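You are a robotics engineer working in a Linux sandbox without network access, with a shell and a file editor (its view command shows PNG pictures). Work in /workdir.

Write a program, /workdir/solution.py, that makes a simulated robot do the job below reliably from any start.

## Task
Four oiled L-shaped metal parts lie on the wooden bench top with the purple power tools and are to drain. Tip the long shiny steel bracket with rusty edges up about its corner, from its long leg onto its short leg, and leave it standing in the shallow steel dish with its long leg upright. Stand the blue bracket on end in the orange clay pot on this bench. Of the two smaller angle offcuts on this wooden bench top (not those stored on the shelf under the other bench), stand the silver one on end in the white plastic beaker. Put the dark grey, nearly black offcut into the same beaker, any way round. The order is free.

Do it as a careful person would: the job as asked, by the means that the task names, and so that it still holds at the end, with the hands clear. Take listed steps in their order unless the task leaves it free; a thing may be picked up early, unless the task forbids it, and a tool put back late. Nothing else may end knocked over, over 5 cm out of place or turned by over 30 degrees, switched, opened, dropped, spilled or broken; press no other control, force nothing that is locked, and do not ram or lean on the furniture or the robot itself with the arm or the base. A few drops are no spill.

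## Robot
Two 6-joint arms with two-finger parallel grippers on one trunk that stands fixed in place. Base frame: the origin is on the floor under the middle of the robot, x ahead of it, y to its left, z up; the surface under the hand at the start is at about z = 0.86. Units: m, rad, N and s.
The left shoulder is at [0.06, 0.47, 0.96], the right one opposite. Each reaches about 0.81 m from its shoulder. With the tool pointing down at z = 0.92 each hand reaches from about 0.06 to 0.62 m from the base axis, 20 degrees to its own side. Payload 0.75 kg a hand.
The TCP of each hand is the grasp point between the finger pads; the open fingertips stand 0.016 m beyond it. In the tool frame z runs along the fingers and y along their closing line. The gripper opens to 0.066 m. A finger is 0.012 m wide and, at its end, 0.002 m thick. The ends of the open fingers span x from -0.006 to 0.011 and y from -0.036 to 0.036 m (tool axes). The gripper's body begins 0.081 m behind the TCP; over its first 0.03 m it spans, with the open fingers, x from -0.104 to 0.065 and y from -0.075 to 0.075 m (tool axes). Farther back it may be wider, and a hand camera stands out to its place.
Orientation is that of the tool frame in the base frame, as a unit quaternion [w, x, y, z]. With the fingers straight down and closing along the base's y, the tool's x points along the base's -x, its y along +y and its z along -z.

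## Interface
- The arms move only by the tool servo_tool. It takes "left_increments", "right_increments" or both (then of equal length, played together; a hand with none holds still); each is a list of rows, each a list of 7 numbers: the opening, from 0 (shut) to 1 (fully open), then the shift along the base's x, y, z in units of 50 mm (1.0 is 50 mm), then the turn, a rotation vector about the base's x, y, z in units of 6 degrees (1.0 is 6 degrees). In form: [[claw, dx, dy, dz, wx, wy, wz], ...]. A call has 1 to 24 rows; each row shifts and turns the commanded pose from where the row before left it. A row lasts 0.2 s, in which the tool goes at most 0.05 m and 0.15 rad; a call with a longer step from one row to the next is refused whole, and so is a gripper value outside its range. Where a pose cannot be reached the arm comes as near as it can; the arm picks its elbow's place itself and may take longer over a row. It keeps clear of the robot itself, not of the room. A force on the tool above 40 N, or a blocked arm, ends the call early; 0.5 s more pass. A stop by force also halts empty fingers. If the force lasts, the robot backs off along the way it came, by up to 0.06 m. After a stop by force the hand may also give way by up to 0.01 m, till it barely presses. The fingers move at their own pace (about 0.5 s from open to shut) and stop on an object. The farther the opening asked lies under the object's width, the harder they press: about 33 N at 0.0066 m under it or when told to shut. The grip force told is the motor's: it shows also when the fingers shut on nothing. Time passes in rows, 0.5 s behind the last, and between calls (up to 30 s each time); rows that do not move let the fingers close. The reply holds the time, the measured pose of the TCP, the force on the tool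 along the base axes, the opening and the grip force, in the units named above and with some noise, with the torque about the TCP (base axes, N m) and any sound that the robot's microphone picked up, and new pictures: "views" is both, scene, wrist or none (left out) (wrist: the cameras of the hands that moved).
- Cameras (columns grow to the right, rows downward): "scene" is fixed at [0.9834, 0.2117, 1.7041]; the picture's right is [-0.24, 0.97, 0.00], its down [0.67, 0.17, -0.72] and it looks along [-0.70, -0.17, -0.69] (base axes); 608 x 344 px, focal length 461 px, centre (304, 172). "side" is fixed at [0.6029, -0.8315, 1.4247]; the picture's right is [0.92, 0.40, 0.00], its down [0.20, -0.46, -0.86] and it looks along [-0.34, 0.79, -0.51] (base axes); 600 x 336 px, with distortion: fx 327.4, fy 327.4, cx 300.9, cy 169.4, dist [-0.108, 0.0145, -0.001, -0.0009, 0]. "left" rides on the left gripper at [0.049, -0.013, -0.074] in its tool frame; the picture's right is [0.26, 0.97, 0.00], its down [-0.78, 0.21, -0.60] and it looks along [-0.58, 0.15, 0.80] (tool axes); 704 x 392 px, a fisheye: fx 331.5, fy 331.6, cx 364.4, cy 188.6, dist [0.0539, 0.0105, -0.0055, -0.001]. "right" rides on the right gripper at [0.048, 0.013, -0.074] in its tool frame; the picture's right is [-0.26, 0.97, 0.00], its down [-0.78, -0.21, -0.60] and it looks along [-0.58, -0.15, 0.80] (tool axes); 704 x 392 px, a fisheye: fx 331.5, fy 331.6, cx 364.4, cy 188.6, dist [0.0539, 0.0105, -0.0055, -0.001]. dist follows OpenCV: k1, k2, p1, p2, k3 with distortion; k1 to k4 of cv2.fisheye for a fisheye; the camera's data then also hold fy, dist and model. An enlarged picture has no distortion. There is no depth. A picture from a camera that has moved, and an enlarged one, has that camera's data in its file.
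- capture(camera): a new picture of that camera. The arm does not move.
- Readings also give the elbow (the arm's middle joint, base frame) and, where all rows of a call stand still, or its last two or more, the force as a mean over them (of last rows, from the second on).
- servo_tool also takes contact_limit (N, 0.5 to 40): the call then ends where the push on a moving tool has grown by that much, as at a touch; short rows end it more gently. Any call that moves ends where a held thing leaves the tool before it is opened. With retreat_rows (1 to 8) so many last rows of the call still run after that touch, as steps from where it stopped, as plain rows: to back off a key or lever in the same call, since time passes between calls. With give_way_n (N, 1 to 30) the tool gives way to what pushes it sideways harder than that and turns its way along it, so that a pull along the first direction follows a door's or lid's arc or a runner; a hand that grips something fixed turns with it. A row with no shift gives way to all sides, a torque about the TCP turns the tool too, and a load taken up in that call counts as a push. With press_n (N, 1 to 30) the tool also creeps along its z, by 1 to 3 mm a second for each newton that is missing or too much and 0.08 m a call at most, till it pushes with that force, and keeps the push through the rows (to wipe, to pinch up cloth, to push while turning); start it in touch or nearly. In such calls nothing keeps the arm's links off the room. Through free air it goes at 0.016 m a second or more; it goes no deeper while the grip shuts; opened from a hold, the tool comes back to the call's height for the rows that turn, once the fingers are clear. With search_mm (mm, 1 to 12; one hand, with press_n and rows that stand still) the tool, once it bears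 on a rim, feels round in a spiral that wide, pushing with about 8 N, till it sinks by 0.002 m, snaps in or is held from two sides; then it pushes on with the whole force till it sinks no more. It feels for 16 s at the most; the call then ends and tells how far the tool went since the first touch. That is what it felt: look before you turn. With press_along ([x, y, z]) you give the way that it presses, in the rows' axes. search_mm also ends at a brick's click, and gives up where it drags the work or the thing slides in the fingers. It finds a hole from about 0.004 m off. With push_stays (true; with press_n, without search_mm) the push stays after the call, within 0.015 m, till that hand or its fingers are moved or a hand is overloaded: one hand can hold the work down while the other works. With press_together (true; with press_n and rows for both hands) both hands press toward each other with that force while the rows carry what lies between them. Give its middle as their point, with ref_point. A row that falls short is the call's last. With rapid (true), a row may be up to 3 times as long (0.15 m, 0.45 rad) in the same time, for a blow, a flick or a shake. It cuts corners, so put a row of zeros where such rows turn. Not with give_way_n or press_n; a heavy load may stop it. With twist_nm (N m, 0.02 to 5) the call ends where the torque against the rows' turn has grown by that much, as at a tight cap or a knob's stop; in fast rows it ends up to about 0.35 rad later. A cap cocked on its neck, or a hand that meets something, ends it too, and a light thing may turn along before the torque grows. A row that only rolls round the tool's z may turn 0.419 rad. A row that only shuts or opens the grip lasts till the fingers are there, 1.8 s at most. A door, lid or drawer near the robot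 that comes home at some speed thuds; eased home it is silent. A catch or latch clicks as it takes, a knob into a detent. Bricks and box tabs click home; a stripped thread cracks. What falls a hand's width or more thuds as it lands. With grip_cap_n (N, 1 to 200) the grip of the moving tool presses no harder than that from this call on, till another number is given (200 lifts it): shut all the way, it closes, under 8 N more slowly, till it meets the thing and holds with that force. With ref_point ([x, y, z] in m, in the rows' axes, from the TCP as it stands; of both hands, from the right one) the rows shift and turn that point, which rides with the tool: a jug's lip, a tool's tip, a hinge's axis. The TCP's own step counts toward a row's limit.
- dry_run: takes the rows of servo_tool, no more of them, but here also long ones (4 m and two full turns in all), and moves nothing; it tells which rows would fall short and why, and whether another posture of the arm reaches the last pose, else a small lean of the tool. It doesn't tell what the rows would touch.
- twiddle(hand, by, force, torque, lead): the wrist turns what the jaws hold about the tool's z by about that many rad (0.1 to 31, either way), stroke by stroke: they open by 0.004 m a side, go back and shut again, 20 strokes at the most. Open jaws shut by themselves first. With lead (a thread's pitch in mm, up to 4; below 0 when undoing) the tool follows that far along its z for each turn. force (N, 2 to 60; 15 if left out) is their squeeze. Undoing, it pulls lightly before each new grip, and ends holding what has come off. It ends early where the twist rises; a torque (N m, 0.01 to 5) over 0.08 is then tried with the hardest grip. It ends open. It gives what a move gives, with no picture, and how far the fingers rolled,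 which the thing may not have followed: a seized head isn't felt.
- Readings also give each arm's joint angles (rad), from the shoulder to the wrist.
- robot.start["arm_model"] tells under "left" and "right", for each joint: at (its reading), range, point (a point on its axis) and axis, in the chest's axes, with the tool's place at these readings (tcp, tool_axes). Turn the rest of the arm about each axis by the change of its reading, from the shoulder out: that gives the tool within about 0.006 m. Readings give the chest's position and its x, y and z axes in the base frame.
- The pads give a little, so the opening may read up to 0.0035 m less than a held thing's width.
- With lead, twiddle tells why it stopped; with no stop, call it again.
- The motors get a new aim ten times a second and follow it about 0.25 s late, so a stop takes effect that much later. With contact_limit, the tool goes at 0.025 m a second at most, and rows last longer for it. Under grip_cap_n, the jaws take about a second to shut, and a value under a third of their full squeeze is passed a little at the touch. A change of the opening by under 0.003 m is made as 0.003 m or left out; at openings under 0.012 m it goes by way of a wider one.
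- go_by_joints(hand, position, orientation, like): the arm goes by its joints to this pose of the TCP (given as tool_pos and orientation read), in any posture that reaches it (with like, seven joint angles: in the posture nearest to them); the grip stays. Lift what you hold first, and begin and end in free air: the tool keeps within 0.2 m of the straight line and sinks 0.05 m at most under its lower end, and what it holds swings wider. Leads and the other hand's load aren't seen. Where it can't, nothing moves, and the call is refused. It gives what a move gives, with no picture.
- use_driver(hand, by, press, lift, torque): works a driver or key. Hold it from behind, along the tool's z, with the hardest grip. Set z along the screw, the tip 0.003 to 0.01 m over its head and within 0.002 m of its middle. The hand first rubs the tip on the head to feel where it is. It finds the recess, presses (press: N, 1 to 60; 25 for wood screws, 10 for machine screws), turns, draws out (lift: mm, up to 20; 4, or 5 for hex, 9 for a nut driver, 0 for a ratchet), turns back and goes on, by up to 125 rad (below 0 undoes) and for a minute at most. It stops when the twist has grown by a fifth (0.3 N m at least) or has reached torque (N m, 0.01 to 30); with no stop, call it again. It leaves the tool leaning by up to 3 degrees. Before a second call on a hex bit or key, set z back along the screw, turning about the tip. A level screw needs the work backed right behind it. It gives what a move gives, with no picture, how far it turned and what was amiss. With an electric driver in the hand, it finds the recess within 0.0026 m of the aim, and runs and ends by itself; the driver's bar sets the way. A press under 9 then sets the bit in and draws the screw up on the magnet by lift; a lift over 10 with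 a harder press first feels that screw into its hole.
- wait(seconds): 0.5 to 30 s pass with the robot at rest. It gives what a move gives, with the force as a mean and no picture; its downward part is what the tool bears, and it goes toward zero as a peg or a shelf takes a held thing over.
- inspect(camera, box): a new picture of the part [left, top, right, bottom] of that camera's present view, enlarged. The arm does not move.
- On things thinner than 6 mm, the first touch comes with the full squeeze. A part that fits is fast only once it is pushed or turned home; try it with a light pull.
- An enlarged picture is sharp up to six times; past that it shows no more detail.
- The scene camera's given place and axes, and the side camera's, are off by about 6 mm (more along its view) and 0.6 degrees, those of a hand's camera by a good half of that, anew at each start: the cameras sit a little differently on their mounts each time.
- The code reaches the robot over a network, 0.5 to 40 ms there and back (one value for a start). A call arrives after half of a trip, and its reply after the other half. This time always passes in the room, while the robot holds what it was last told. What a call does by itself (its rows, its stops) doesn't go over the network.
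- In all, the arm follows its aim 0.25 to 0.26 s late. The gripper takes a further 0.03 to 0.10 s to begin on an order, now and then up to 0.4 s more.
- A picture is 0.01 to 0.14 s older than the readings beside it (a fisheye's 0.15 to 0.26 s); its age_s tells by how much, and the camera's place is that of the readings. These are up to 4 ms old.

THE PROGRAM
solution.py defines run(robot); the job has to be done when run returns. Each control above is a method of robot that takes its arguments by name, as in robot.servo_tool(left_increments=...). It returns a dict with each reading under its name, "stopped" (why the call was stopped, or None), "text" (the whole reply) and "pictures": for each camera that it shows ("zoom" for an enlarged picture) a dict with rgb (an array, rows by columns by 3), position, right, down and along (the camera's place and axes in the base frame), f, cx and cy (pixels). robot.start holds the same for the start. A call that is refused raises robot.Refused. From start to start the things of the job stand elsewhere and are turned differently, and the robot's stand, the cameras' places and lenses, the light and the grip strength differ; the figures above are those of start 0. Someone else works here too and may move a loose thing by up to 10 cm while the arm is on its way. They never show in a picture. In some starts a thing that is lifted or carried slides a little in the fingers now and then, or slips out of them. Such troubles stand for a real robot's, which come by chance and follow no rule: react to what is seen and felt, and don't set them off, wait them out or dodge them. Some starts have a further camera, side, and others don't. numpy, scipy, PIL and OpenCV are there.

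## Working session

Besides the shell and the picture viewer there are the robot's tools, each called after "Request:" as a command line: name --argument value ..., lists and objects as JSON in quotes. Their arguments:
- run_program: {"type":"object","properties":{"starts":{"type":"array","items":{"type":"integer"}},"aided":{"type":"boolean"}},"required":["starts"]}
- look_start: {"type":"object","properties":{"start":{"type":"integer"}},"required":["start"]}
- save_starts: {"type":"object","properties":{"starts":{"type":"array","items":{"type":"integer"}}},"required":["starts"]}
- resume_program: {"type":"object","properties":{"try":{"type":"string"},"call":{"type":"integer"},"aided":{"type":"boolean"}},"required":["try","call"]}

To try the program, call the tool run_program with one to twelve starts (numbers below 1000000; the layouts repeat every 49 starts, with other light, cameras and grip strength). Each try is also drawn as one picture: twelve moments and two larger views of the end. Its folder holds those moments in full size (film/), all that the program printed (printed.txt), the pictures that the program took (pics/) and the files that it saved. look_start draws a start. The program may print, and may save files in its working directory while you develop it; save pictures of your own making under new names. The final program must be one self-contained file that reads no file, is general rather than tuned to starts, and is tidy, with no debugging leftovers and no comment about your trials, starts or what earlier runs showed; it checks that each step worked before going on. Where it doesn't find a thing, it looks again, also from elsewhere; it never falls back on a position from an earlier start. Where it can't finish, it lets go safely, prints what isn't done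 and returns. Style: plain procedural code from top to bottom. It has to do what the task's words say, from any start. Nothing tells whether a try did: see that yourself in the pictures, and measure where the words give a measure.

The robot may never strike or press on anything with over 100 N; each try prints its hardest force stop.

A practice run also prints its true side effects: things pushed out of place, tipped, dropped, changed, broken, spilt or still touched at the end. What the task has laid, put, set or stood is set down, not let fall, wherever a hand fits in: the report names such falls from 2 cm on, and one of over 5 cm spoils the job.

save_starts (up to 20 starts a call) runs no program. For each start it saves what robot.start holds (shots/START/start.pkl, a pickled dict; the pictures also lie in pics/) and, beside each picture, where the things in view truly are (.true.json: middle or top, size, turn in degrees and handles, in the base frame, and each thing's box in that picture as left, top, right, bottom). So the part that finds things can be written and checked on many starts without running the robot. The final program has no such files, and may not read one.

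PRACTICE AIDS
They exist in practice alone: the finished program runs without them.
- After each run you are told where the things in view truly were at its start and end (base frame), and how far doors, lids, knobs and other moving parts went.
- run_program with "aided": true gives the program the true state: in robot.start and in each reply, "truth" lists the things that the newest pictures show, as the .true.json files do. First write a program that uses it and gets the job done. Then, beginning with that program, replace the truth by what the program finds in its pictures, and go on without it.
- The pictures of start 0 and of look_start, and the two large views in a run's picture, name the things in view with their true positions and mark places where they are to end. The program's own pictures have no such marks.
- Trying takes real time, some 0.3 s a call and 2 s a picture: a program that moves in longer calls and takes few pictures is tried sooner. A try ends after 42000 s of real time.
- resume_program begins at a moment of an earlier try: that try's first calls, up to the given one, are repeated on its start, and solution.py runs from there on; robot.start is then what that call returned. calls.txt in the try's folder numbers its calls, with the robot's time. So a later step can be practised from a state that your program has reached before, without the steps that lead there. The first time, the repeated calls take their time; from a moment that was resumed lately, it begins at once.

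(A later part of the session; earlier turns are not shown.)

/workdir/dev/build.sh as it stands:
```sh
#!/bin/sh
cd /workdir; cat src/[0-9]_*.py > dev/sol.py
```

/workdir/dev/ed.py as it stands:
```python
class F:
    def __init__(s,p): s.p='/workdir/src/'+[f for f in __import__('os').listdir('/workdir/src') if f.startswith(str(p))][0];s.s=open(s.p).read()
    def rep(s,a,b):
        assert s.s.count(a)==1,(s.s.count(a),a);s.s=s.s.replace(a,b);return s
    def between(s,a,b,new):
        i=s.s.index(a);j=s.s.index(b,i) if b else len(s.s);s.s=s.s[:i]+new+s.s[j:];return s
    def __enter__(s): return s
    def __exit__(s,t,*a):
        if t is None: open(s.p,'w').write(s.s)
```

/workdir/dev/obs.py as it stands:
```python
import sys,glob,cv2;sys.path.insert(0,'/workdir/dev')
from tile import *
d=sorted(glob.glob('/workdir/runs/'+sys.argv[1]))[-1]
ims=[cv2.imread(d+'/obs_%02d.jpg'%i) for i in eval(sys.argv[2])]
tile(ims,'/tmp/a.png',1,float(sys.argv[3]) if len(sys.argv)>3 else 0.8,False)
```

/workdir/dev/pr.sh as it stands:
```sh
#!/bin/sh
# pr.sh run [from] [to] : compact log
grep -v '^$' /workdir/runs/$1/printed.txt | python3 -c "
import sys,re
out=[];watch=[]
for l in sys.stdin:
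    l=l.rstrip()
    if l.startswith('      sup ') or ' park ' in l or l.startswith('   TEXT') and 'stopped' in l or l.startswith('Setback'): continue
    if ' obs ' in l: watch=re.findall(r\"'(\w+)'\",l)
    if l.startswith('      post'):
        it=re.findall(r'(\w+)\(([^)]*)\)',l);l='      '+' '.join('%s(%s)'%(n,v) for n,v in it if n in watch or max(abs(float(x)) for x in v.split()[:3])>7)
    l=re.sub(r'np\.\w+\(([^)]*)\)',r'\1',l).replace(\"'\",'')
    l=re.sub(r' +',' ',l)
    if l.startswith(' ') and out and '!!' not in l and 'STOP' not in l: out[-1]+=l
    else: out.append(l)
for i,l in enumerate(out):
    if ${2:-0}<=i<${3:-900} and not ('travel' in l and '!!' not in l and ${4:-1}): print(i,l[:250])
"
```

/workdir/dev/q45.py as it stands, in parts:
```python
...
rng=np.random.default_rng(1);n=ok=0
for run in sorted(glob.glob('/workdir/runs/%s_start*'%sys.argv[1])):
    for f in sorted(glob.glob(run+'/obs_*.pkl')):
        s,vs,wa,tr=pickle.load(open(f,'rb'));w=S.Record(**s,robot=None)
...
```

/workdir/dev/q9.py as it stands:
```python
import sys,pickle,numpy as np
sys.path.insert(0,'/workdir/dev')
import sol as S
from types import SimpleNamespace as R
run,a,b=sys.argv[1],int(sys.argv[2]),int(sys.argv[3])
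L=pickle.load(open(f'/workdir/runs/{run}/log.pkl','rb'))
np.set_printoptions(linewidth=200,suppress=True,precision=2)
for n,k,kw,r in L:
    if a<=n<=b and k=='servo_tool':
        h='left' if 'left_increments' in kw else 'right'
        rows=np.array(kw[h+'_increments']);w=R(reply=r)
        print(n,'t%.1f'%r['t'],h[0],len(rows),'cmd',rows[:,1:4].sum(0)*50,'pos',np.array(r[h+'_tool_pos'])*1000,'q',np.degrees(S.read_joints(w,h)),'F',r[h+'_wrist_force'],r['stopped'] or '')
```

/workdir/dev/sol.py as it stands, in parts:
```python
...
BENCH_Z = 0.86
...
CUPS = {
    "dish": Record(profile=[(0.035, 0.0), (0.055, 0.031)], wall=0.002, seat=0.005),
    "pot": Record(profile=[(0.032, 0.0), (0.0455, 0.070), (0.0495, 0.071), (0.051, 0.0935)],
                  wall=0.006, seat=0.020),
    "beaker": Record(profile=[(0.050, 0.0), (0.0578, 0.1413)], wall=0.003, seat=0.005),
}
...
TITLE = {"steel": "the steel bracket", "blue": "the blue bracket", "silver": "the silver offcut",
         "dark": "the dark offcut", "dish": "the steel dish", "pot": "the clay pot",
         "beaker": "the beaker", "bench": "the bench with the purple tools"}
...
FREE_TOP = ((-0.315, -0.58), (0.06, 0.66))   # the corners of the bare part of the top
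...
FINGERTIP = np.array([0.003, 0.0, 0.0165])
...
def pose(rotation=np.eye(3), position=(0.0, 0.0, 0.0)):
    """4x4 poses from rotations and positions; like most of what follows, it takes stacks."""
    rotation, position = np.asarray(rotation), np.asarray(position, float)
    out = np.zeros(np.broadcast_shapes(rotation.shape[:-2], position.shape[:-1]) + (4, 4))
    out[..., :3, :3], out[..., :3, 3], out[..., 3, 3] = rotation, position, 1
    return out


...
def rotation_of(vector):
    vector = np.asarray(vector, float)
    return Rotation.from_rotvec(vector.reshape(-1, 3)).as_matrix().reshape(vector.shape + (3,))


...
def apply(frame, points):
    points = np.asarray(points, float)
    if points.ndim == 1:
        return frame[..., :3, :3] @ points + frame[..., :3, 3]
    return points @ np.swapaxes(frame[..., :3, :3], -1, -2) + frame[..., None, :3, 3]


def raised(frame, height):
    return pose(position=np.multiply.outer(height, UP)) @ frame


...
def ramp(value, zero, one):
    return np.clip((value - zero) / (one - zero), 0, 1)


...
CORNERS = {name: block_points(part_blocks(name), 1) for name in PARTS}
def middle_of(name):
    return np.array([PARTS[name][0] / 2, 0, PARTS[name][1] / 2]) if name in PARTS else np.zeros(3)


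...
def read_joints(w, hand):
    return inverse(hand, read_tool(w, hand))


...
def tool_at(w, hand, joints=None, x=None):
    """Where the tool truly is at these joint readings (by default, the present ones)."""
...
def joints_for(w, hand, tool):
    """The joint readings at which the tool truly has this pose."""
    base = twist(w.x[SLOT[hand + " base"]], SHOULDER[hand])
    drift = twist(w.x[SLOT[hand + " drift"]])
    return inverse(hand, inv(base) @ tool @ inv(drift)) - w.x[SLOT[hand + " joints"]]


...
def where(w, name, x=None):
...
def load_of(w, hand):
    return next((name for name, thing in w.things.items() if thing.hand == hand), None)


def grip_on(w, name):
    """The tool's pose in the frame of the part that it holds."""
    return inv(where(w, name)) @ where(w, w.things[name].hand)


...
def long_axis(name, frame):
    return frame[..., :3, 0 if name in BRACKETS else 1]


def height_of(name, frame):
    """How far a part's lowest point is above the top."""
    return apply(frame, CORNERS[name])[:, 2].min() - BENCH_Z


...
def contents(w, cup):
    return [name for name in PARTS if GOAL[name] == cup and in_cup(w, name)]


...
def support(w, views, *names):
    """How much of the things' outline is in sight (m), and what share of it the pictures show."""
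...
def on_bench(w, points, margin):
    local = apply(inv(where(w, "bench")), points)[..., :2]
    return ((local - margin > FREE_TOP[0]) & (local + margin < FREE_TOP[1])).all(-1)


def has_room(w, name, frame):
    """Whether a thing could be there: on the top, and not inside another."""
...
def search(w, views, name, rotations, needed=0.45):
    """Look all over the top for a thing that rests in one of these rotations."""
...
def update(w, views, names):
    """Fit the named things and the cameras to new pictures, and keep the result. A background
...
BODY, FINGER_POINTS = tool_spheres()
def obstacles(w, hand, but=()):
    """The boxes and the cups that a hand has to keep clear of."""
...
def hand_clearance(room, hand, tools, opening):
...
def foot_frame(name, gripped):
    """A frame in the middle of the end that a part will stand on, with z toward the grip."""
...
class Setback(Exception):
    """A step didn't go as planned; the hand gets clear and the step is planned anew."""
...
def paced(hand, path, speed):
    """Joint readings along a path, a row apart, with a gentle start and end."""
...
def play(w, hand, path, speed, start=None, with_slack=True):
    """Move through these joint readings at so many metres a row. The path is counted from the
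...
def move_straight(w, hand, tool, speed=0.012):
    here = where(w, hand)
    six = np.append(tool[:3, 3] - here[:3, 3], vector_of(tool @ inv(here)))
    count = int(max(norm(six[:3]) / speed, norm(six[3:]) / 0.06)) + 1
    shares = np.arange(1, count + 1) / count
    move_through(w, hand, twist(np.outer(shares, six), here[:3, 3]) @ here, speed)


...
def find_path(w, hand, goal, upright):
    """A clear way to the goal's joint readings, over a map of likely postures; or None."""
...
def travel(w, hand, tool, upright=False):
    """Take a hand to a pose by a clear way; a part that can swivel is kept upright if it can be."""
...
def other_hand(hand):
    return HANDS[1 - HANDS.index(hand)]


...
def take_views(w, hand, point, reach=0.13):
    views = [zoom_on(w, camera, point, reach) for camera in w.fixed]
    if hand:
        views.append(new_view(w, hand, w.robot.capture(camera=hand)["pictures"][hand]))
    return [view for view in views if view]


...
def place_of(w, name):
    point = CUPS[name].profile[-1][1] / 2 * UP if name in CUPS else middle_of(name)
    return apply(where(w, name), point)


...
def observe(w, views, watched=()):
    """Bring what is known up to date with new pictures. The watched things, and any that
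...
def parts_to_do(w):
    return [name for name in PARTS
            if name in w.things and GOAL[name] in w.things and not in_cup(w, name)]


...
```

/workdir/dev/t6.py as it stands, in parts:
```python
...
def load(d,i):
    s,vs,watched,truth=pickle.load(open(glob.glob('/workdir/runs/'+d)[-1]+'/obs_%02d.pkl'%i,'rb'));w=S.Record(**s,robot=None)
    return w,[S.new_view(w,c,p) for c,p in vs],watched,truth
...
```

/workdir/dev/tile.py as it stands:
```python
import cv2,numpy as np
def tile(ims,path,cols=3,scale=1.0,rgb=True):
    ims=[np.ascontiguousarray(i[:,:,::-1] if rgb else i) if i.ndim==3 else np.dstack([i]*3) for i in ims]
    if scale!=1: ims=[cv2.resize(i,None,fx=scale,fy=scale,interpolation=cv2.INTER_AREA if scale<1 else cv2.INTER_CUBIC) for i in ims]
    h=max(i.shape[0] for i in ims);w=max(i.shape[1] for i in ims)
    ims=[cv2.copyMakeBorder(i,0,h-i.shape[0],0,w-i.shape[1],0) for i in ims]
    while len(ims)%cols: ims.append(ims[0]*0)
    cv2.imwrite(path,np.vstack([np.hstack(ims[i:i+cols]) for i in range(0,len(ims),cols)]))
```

```bash
cd /workdir; sh dev/pr.sh 022_start161 8 26 0 | cut -c1-200; echo; sh dev/pr.sh 022_start166 70 96 0 | cut -c1-200; export OMP_NUM_THREADS=1; python dev/obs.py '022_start161' '[3,4,5]' 0.75
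```

```text
8 [14 t25] obs 2 [] cpu 1.2 
9 [14 t25] travel left off [ 0.8 -2.6 1.5] lag [ 0.9 -2. 1.6] w 0.0660 F [16.6, -7.3, 7.0] calls-> 15
10 [18 t29] obs 3 [] cpu 0.8 
11 [18 t29] next_plan cpu 0 {opening: 0.02}
12 [18 t29] pick stand silver left c2.2
13 [18 t29] travel left off [ 0.4 -6.9 17. ] lag [ 0.1 -6.5 17.2] w 0.0204 F [8.1, -9.8, 19.2] calls-> 19
14 [22 t35] obs 4 [silver] cpu 1.3 1.25/0.94 beaker(-3 106 -6) silver(-4 0 -0 y0)
15  STOPPED call 23 stopped in row 4 (left hand): the force on the tool passed its limit at 42 N (the readings are from after the stop); the commanded pose is now the measured one
16  !! pick: stopped in row 4 (left hand): the force on the tool passed its limit at 42 N (the readings are from after the stop); the commanded pose is now the measured one
17 [23 t37] get_clear
18 [24 t39] next_plan cpu 0 {opening: 0.03}
19 [24 t39] pick stand silver left c2.7
20 [24 t39] travel left off [ 2.2 -4.1 5.4] lag [ 2.2 -4.2 5.5] w 0.0303 F [5.1, -3.5, 11.3] calls-> 25
21 [28 t41] obs 5 [silver] MOVED [beaker] cpu 2.9 0.94/0.94 beaker(-3 2 1) silver(-4 0 -0 y0)
22  !! pick: no room for the fingers at the silver offcut
23 [28 t41] get_clear
24 [29 t45] next_plan cpu 1 {opening: 0.062, slide: 0.0, facing: 1, first: -0.349, last: -0.873}
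25 [29 t45] pick tip steel right c3.5

70 [170 t224] obs 22 [blue] cpu 0.7 0.71/0.95 blue(1 2 1 y-0) corner [456 418 0]
71 [170 t224] next_plan cpu 0 {opening: 0.062, slide: 0.08, facing: 1, first: 0.524, last: -0.873}
72 [170 t224] pick tip blue left c3.0
73 [170 t224] travel left off [1.6 0.7 1.6] lag [1.4 0.9 1.2] w 0.0626 F [-9.1, -2.3, 0.6] calls-> 171
74 [174 t230] obs 23 [blue] cpu 0.8 0.77/0.96 blue(1 2 1 y-0) corner [456 418 0]
75 [175 t232] settle left off [0.4 0.6 0.5] lag [0.2 0.4 0.2] w 0.0626 F [4.2, 0.4, 5.6] calls-> 175
76 [178 t232] obs 24 [blue] cpu 0.7 0.79/0.95 blue(1 2 1 y0) corner [456 418 0]
77 [179 t234] settle left off [0. 0.2 0.4] lag [-0. 0.2 0.2] w 0.0626 F [3.4, 0.9, 6.2] calls-> 179
78 [179 t234] touch_down left off [-0.2 0.3 0.2] lag [-0.2 -0. 1. ] w 0.0626 F [-0.3, 0.5, 7.0] calls-> 188
79 [189 t249] tip_up tip blue left c3.0
80 [193 t252] obs 25 [blue] cpu 0.7 0.63/0.94 blue(2 2 1 t32/32) corner [464 424 0] grip [82 0 4] up 58
81 [197 t256] obs 26 [blue] cpu 0.6 0.61/0.96 blue(1 2 1 t61/61) corner [481 446 0] grip [83 0 5] up 29
82 [201 t261] obs 27 [blue] cpu 0.6 0.67/0.94 blue(1 2 0 t75/75) corner [492 458 0] grip [83 0 4] up 15
83 [205 t262] obs 28 [blue] cpu 0.6 0.65/0.93 blue(1 2 0 t77/77) corner [492 460 0] grip [83 0 4] up 13
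84 [209 t264] obs 29 [blue] cpu 0.6 0.66/0.94 blue(1 2 -0 t78/78) corner [491 459 1] grip [83 0 4] up 12
85 [214 t267] obs 30 [blue] cpu 0.7 0.64/0.91 blue(1 2 -0 t78/78) corner [490 459 27] grip [83 0 4] up 12
86 [214 t267] stand_in_cup tip blue left c3.0
87 [214 t267] travel left
88  STOPPED call 215 stopped in row 8 (left hand): the held thing left the tool; the commanded pose is now the measured one
89  !! travel: stopped in row 8 (left hand): the held thing left the tool; the commanded pose is now the measured one
90  !! stand_in_cup: stopped in row 8 (left hand): the held thing left the tool; the commanded pose is now the measured one
91 [215 t288] get_clear
92 [217 t291] seek blue
93 [217 t291] travel left off [-0.8 -0.9 2. ] lag [-0.7 -1.1 1.8] w 0.0650 F [-13.8, 1.0, -9.1] calls-> 218
94 [222 t294] obs 31 [] cpu 0.6 
95 [222 t294] travel left off [-0.2 2.6 0.4] lag [0.1 2.8 0. ] w 0.0650 F [-15.5, 0.9, -8.8] calls-> 223
```

View /tmp/a.png

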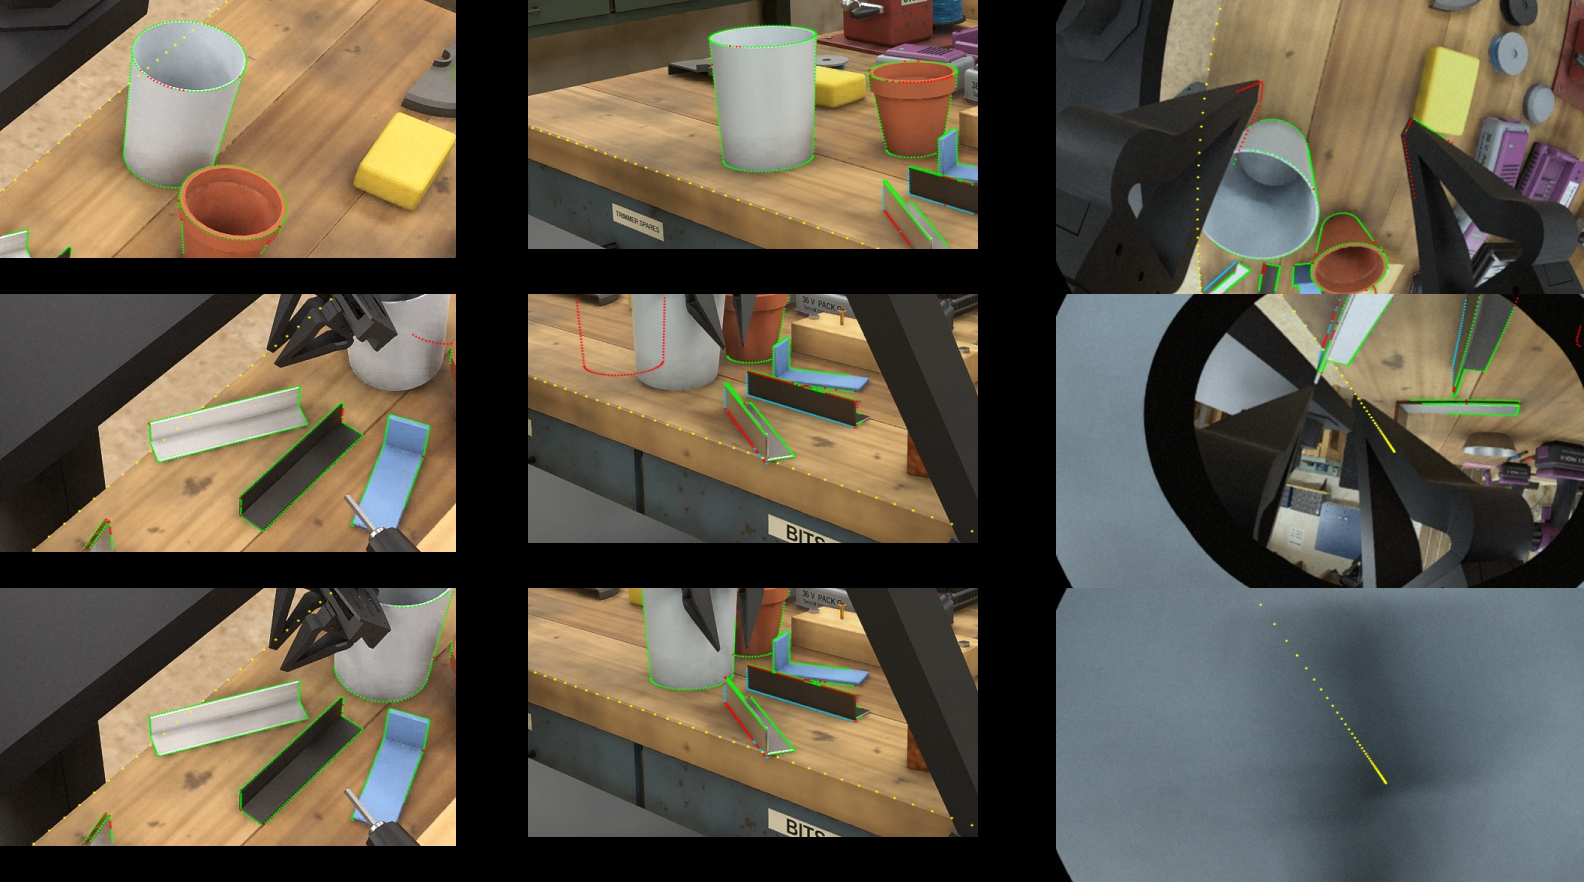

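```bash
cd /workdir/dev; export OMP_NUM_THREADS=1 OPENBLAS_NUM_THREADS=1; cat > q46.py <<'E'
import sys,t6,pickle
from viz import *
w,V,wa,tr=t6.load('022_start161',3);S.observe(w,V,wa)
L=pickle.load(open('/workdir/runs/022_start161/log.pkl','rb'))
n,k,kw,r=[l for l in L if l[0]==19][0]
T=S.where(w,'left');B=S.where(w,'beaker');print(B[:3,3])
w4,V4,wa4,tr4=t6.load('022_start161',4);print([(t['name'],t['centre'],t['yaw'],t['tilt']) for t in tr4 if 'beaker' in t['name']])
for row in kw['left_increments']:
    T=S.pose(S.rotation_of(np.array(row[4:])*6*S.DEG)@T[:3,:3],T[:3,3]+np.array(row[1:4])*.05)
    cl=[S.hand_clearance(S.Record(solids=[],cups=[('beaker',S.pose(position=(0,-d,0))@B)]),'left',T[None],.02)[0] for d in (0,.03,.05,.08,.1)]
    body=S.apply(T,S.BODY[:,:3]);print(np.round(T[:3,3],3),'lowest body %.3f'%(body[:,2]-S.BODY[:,3]).min(),np.round(cl,3))
S.update(w4,V4,list(w4.things));print({n:np.round(S.support(w4,V4,n),2) for n in w4.things})
print(S.search(w4,V4,'beaker',[np.eye(3)],.3))
E
python q46.py; cd ..; python - <<'E'
import cv2
im=cv2.imread('/workdir/runs/022_start166/film.png');print(im.shape);cv2.imwrite('/tmp/a.png',cv2.resize(im,None,fx=1400/im.shape[1],fy=1400/im.shape[1],interpolation=cv2.INTER_AREA))
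E
python dev/q9.py 022_start166 213 217 | cut -c1-250; python dev/obs.py '022_start166' '[30]' 0.9
```

```text
[0.40407851 0.28733554 0.86032892]
[('plastic beaker', [0.407, 0.181, 0.937], 173.0, 9), ('plastic beaker', [0.407, 0.181, 0.937], 173.0, 9), ('plastic beaker', [0.407, 0.181, 0.937], 173.0, 9)]
[0.449 0.378 1.083] lowest body 1.139 [0.04 0.04 0.04 0.04 0.04]
[0.45  0.365 1.079] lowest body 1.138 [0.04 0.04 0.04 0.04 0.04]
[0.45  0.347 1.075] lowest body 1.136 [0.04 0.04 0.04 0.04 0.04]
[0.45  0.324 1.071] lowest body 1.134 [0.04 0.04 0.04 0.04 0.04]
[0.449 0.297 1.067] lowest body 1.131 [0.04 0.04 0.04 0.04 0.04]
[0.446 0.266 1.065] lowest body 1.124 [0.04 0.04 0.04 0.04 0.04]
[0.442 0.235 1.066] lowest body 1.117 [0.04 0.04 0.04 0.04 0.04]
[0.436 0.206 1.063] lowest body 1.108 [0.04 0.04 0.04 0.04 0.04]
[0.428 0.183 1.04 ] lowest body 1.079 [0.04  0.023 0.02  0.022 0.028]
[0.42  0.16  1.021] lowest body 1.054 [ 0.04   0.024  0.01  -0.     0.01 ]
[0.411 0.137 1.002] lowest body 1.029 [ 0.032  0.022  0.01  -0.001 -0.001]
[0.401 0.114 0.984] lowest body 1.004 [ 0.025  0.004  0.002 -0.001 -0.001]
[0.392 0.095 0.967] lowest body 0.981 [ 0.035  0.006 -0.012 -0.017 -0.017]
[0.383 0.08  0.952] lowest body 0.961 [ 0.04   0.019 -0.    -0.017 -0.016]
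[0.376 0.068 0.94 ] lowest body 0.945 [ 0.04   0.03   0.011 -0.017 -0.017]
[0.37  0.059 0.931] lowest body 0.933 [ 0.04   0.028  0.012 -0.011 -0.018]
[0.366 0.053 0.923] lowest body 0.924 [ 0.04   0.026  0.009 -0.015 -0.027]
[0.366 0.053 0.923] lowest body 0.924 [ 0.04   0.026  0.009 -0.015 -0.027]
{'bench': array([0.25, 0.62]), 'pot': array([0.17, 0.97]), 'beaker': array([0.37, 0.02]), 'blue': array([0.58, 0.94]), 'dark': array([1.2 , 0.81]), 'dish': array([0., 0.]), 'steel': array([0.68, 0.94]), 'silver': array([1.25, 0.93])}
[[ 0.99999983 -0.00019647  0.00054288  0.41096451]
 [ 0.00019633  0.99999995  0.00026133  0.1916547 ]
 [-0.00054294 -0.00026122  0.99999982  0.86011246]
 [ 0.          0.          0.          1.        ]]
(1000, 1280, 3)
215 t287.9 l 24 cmd [ 20.84 -67.92  40.87] pos [ 423.3  459.7 1036.5] q [ 25.59  -4.11 112.1  -49.74  75.52 -81.24] F [-1.0, 1.1, -1.5] stopped in row 8 (left hand): the held thing left the tool; the commanded pose is now the measured one
216 t289.5 l 3 cmd [0. 0. 0.] pos [ 423.2  459.8 1036.6] q [ 25.65  -4.12 112.18 -49.91  75.55 -81.21] F [-1.9, 1.7, -2.2] 
217 t291.0 l 5 cmd [-1.41  0.04 42.97] pos [ 424.5  459.1 1069.7] q [ 25.62  -5.94 107.64 -48.91  78.93 -85.55] F [0.4, -0.4, -8.4] 
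```

View /tmp/a.png

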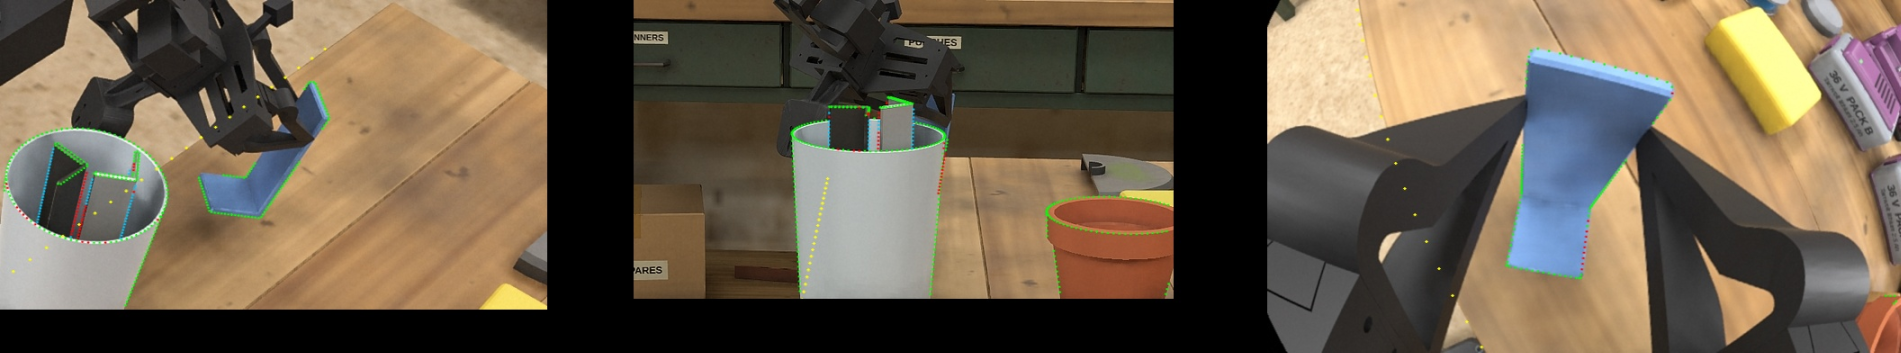

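```bash
cd /workdir/dev; export OMP_NUM_THREADS=1 OPENBLAS_NUM_THREADS=1; cp sol.py sol_022.py; python - <<'E'
from ed import F
with F(3) as f:
    f.between("def on_bench(","def has_room(",'''def edge_margin(w, points):
    """How far points lie within the edges of the bare top."""
    local = apply(inv(where(w, "bench")), points)[..., :2]
    return np.minimum(local - FREE_TOP[0], FREE_TOP[1] - local).min(-1)


''')
    f.rep("on_bench(w, points.mean(0), 0.0) and (gaps","edge_margin(w, points.mean(0)) > 0 and (gaps")
    f.rep("(on_bench(w, points.mean(0), 0.0) and -0.006","(edge_margin(w, points.mean(0)) > 0 and -0.006")
    f.rep("on_bench(w, cells, 0.0)","edge_margin(w, cells) > 0")
with F(4) as f:
    f.rep("overhang = not on_bench(w, apply(parts[-1], foot_frame(name, point)[:3, 3]), 0.005)","overhang = edge_margin(w, apply(parts[-1], foot_frame(name, point)[:3, 3])) < 0.005")
    f.rep("good = on_bench(w, apply(spots, CORNERS[name]), 0.012).all(1) & (effort < 2)","good = (edge_margin(w, apply(spots, CORNERS[name])).min(1) > 0.012) & (effort < 2)")
    f.rep("    good[good] = gaps > 0.022\n","    good[good] = gaps > 0.022\n    effort += 0.8 * ramp(edge_margin(w, places), 0.09, 0.03)\n")
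    f.rep('''def in_hand_view(''','''def fall_risk(w, places):
    """How badly a part might land if it slipped out there: off the bench, in a cup, or hard."""
    risk = 3 * ramp(edge_margin(w, places), 0.11, 0.0) + ramp(places[..., 2] - BENCH_Z, 0.08, 0.35)
    for cup in set(CUPS) & set(w.things):
        risk += ramp(norm(places[..., :2] - where(w, cup)[:2, 3], axis=-1), 0.11, 0.06)
    return risk


def cups_nearby(w, hand, tool):
    """The cups that the hand or its load could touch at a pose if they had been moved."""
    spheres, load = np.vstack([BODY, np.append(FINGERTIP, 0.03)]), load_of(w, hand)
    if load:
        held = apply(inv(grip_on(w, load)), CORNERS[load])
        spheres = np.vstack([spheres, np.pad(held, ((0, 0), (0, 1)))])
    points, radii, cups = apply(tool, spheres[:, :3]), spheres[:, 3], []
    for cup in [cup for cup in CUPS if cup in w.things]:
        top = BENCH_Z + (0.17 if contents(w, cup) else CUPS[cup].profile[-1][1])
        near = norm(points[:, :2] - where(w, cup)[:2, 3], axis=1) - radii < 0.15
        cups += [cup] * (near & (points[:, 2] - radii < top)).any().item()
    return cups


def in_hand_view(''')
with F(5) as f:
    f.rep("for count, widening in ((60, 0.25), (400, 0.25), (400, 0.12), (400, 0.06)):","for count, widening in ((400 if load else 60, 0.25), (400, 0.25), (400, 0.12), (400, 0.06)):")
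    f.rep('''        graph, cleared = lengths ** 1.3 + 0.12, set()
''','''        graph, cleared = lengths ** 1.3 + 0.12, set()
        if load:
            places = apply(tool_at(w, hand, nodes) @ held, middle_of(load))
            risk = fall_risk(w, np.linspace(places[:, None], places, 7)).mean(0)
            graph += 3 * lengths * risk
''')
    f.between("def travel(","def other_hand(",'''def travel(w, hand, tool, upright=False):
    """Take a hand to a pose by a clear way; a part that can swivel is kept upright if it can be.
    Near the cups the hand goes in short stages, and sees after each that they are still there."""
    goal = w.arms[hand].goal = joints_for(w, hand, tool)
    path = find_path(w, hand, goal, upright)
    if path is None and upright:
        path = find_path(w, hand, goal, False)
    if path is None:
        raise Setback("no clear way")
    steps = paced(hand, np.vstack([read_joints(w, hand), path]), 0.012)
    tools = tool_at(w, hand, steps)
    moves = np.diff(apply(tools, BODY[:, :3]), axis=0, prepend=apply(tools[:1], BODY[:, :3]))
    gone = np.cumsum(norm(np.minimum(moves, (1, 1, 0)), axis=-1).mean(1))   # rising doesn't count
    first = 0
    for k in range(len(steps)):
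        cups = cups_nearby(w, hand, tools[k])
        if k == len(steps) - 1 or (cups and gone[first] + 0.045 < gone[k] < gone[-1] - 0.015):
            play(w, hand, steps[first:k + 1], 0.022 if load_of(w, hand) else 0.032)
            watch_cups(w, hand, cups)
            first = k + 1


''')
    f.rep('''def viewpoints(''','''def watch_cups(w, hand, cups):
    """Glance at cups with the fixed cameras, and look closely if one seems to have been moved."""
    places = {cup: place_of(w, cup) for cup in cups}
    views = take_views(w, None, np.mean(list(places.values()), 0), 0.2) if cups else []
    for cup in cups:
        seen, share = support(w, views, cup)
        if seen > 0.15 and share < 0.55:
            observe(w, take_views(w, hand, places[cup], 0.2), [cup])
            if norm(place_of(w, cup) - places[cup]) > 0.008:
                w.arms[hand].goal = None
                raise Setback(TITLE[cup] + " isn't where it was")


def viewpoints(''')
with F(6) as f:
    f.between("    tools = raised(where(w, hand), [0, 0.03])","def parts_to_do(",'''    tools = raised(where(w, hand), np.arange(0, 0.13, 0.03))
    gaps = hand_clearance(obstacles(w, hand), hand, tools, w.reply[hand + "_width"])
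    for tool, gap, before in zip(tools[1:], gaps[1:], gaps):
        high, stretched = tool[2, 3] > BENCH_Z + 0.27, joints_for(w, hand, tool)[2] < 0.7
        if high or stretched or gap < min(before, 0.01) - 0.002:
            return
        move_straight(w, hand, tool, 0.008)
        if gap > 0.004 and not set(CUPS) & set(w.lost):
            return


''')
E
grep -n "on_bench" ../src/*; sh build.sh; python unused.py | grep -v shadows; awk 'length>100{print FILENAME":"FNR":"$0}' ../src/*.py
cat > q47.py <<'E'
# replan logged carries: python q47.py module run  -> lowest edge margin, height, risk
import sys,glob,os,importlib,pickle,time,numpy as np
S=importlib.import_module(sys.argv[1]);import sol as N
out=[]
for run in sorted(glob.glob('/workdir/runs/%s_start*'%sys.argv[2])):
    fs=sorted(glob.glob(run+'/obs_*.pkl'));prev=None
    for f in fs:
        s=pickle.load(open(f,'rb'))[0];w2=S.Record(**s,robot=None)
        if prev is not None:
            w=prev
            for h in S.HANDS:
                n=S.load_of(w,h)
                if n and S.load_of(w2,h)==n and S.height_of(n,S.where(w,n))>.012 and np.linalg.norm((S.where(w,n)-S.where(w2,n))[:2,3])>.06:
                    up=n in S.BRACKETS and abs(S.long_axis(n,S.where(w,n))[2])>.9;t=time.process_time()
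                    p=S.find_path(w,h,S.read_joints(w2,h),up);t=time.process_time()-t
                    if p is None: print('none',os.path.basename(run),f[-6:-4],n);continue
                    q=S.paced(h,np.vstack([S.read_joints(w,h),p]),.022);P=S.apply(S.tool_at(w,h,q)@S.inv(S.grip_on(w,n)),S.middle_of(n));m=N.edge_margin(w,P)
                    out.append((m.min(),min(m[0],m[-1])-m.min(),P[:,2].max()-.86,len(q),N.fall_risk(w,P).sum(),t))
        prev=w2
o=np.array(out);print(len(o));np.set_printoptions(precision=3,suppress=True)
for k,n in enumerate(('margin','nearer','height','rows','risk','cpu')): print(n,np.percentile(o[:,k],[0,5,25,50,75,95,100]))
E
(python q47.py sol_022 022 > /tmp/A.txt 2>&1 & python q47.py sol 022 > /tmp/B.txt 2>&1; wait); cat /tmp/A.txt /tmp/B.txt
```

```text
unused def run
73
margin [-0.041 -0.005  0.04   0.065  0.093  0.139  0.176]
nearer [0.    0.    0.    0.    0.014 0.056 0.178]
height [0.062 0.069 0.12  0.186 0.266 0.296 0.382]
rows [ 6.   7.6 11.  18.  23.  43.  63. ]
risk [  0.      0.      9.526  16.234  36.688  62.996 168.295]
cpu [0.012 0.014 0.018 0.059 0.165 1.061 4.152]
73
margin [0.006 0.031 0.054 0.076 0.102 0.14  0.176]
nearer [0.    0.    0.    0.    0.    0.016 0.044]
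height [0.062 0.069 0.117 0.184 0.264 0.31  0.341]
rows [ 6.   8.  11.  19.  26.  41.8 51. ]
risk [ 0.     0.     8.197 12.314 19.55  29.189 59.303]
cpu [0.076 0.097 0.155 0.207 0.304 1.528 5.427]
```

```bash
cd /workdir; ls; ls dev | head -100; wc -l src/*.py; cat dev/opt.json; cat solution.py
```

```text
dev
pics
runs
shots
solution.py
src
start0
__pycache__
bench.pkl
build.sh
cmp.py
cmp2.py
cmp3.py
cmp4.py
col.py
devrun.py
ed.py
err.pkl
ex.py
find49.py
fing.py
first.py
kin.py
m1.png
m2.png
mont.py
o1.txt
o2.txt
obs.py
opt.json
plan49.py
pr.sh
prof.py
q1.py
q10.py
q11.py
q12.py
q13.py
q14.py
q15.py
q16.py
q17.py
q18.py
q2.py
q20.py
q21.py
q22.py
q23.py
q24.py
q3.py
q30.py
q31.py
q32.py
q4.py
q40.py
q41.py
q42.py
q43.py
q44.py
q45.py
q46.py
q47.py
q5.py
q6.py
q7.py
q8.py
q9.py
regress.py
replay.py
see.py
show.py
sol.py
sol_017.py
sol_018.py
sol_020.py
sol_021.py
sol_022.py
sol_old.py
src_020
sum.sh
t1.py
t2.py
t3.py
t4.py
t5.py
t6.py
t7.py
t8.py
tab.py
tab2.py
tidy1.py
tile.py
top.py
tru.py
unused.py
vis0.py
viz.py
wrapper.py
   289 src/1_base.py
   131 src/2_world.py
   561 src/3_sight.py
   457 src/4_plan.py
   485 src/5_move.py
   278 src/6_task.py
  2201 total
{"mode": "full", "wrap": ["travel", "settle", "touch_down", "next_plan", "pick", "tip_up", "stand_in_cup", "lay_down", "let_go", "get_clear", "survey", "seek", "check_cup", "set_down_here"], "from": ["019_start146", 21], "do": "w.lost={};find_fallen(w,take_views(w,'left',np.array([.48,.05,.89]),.15),'blue');work(w)", "noside": 3}import sys; sys.path.insert(0,'/workdir/dev')
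from devrun import run
```

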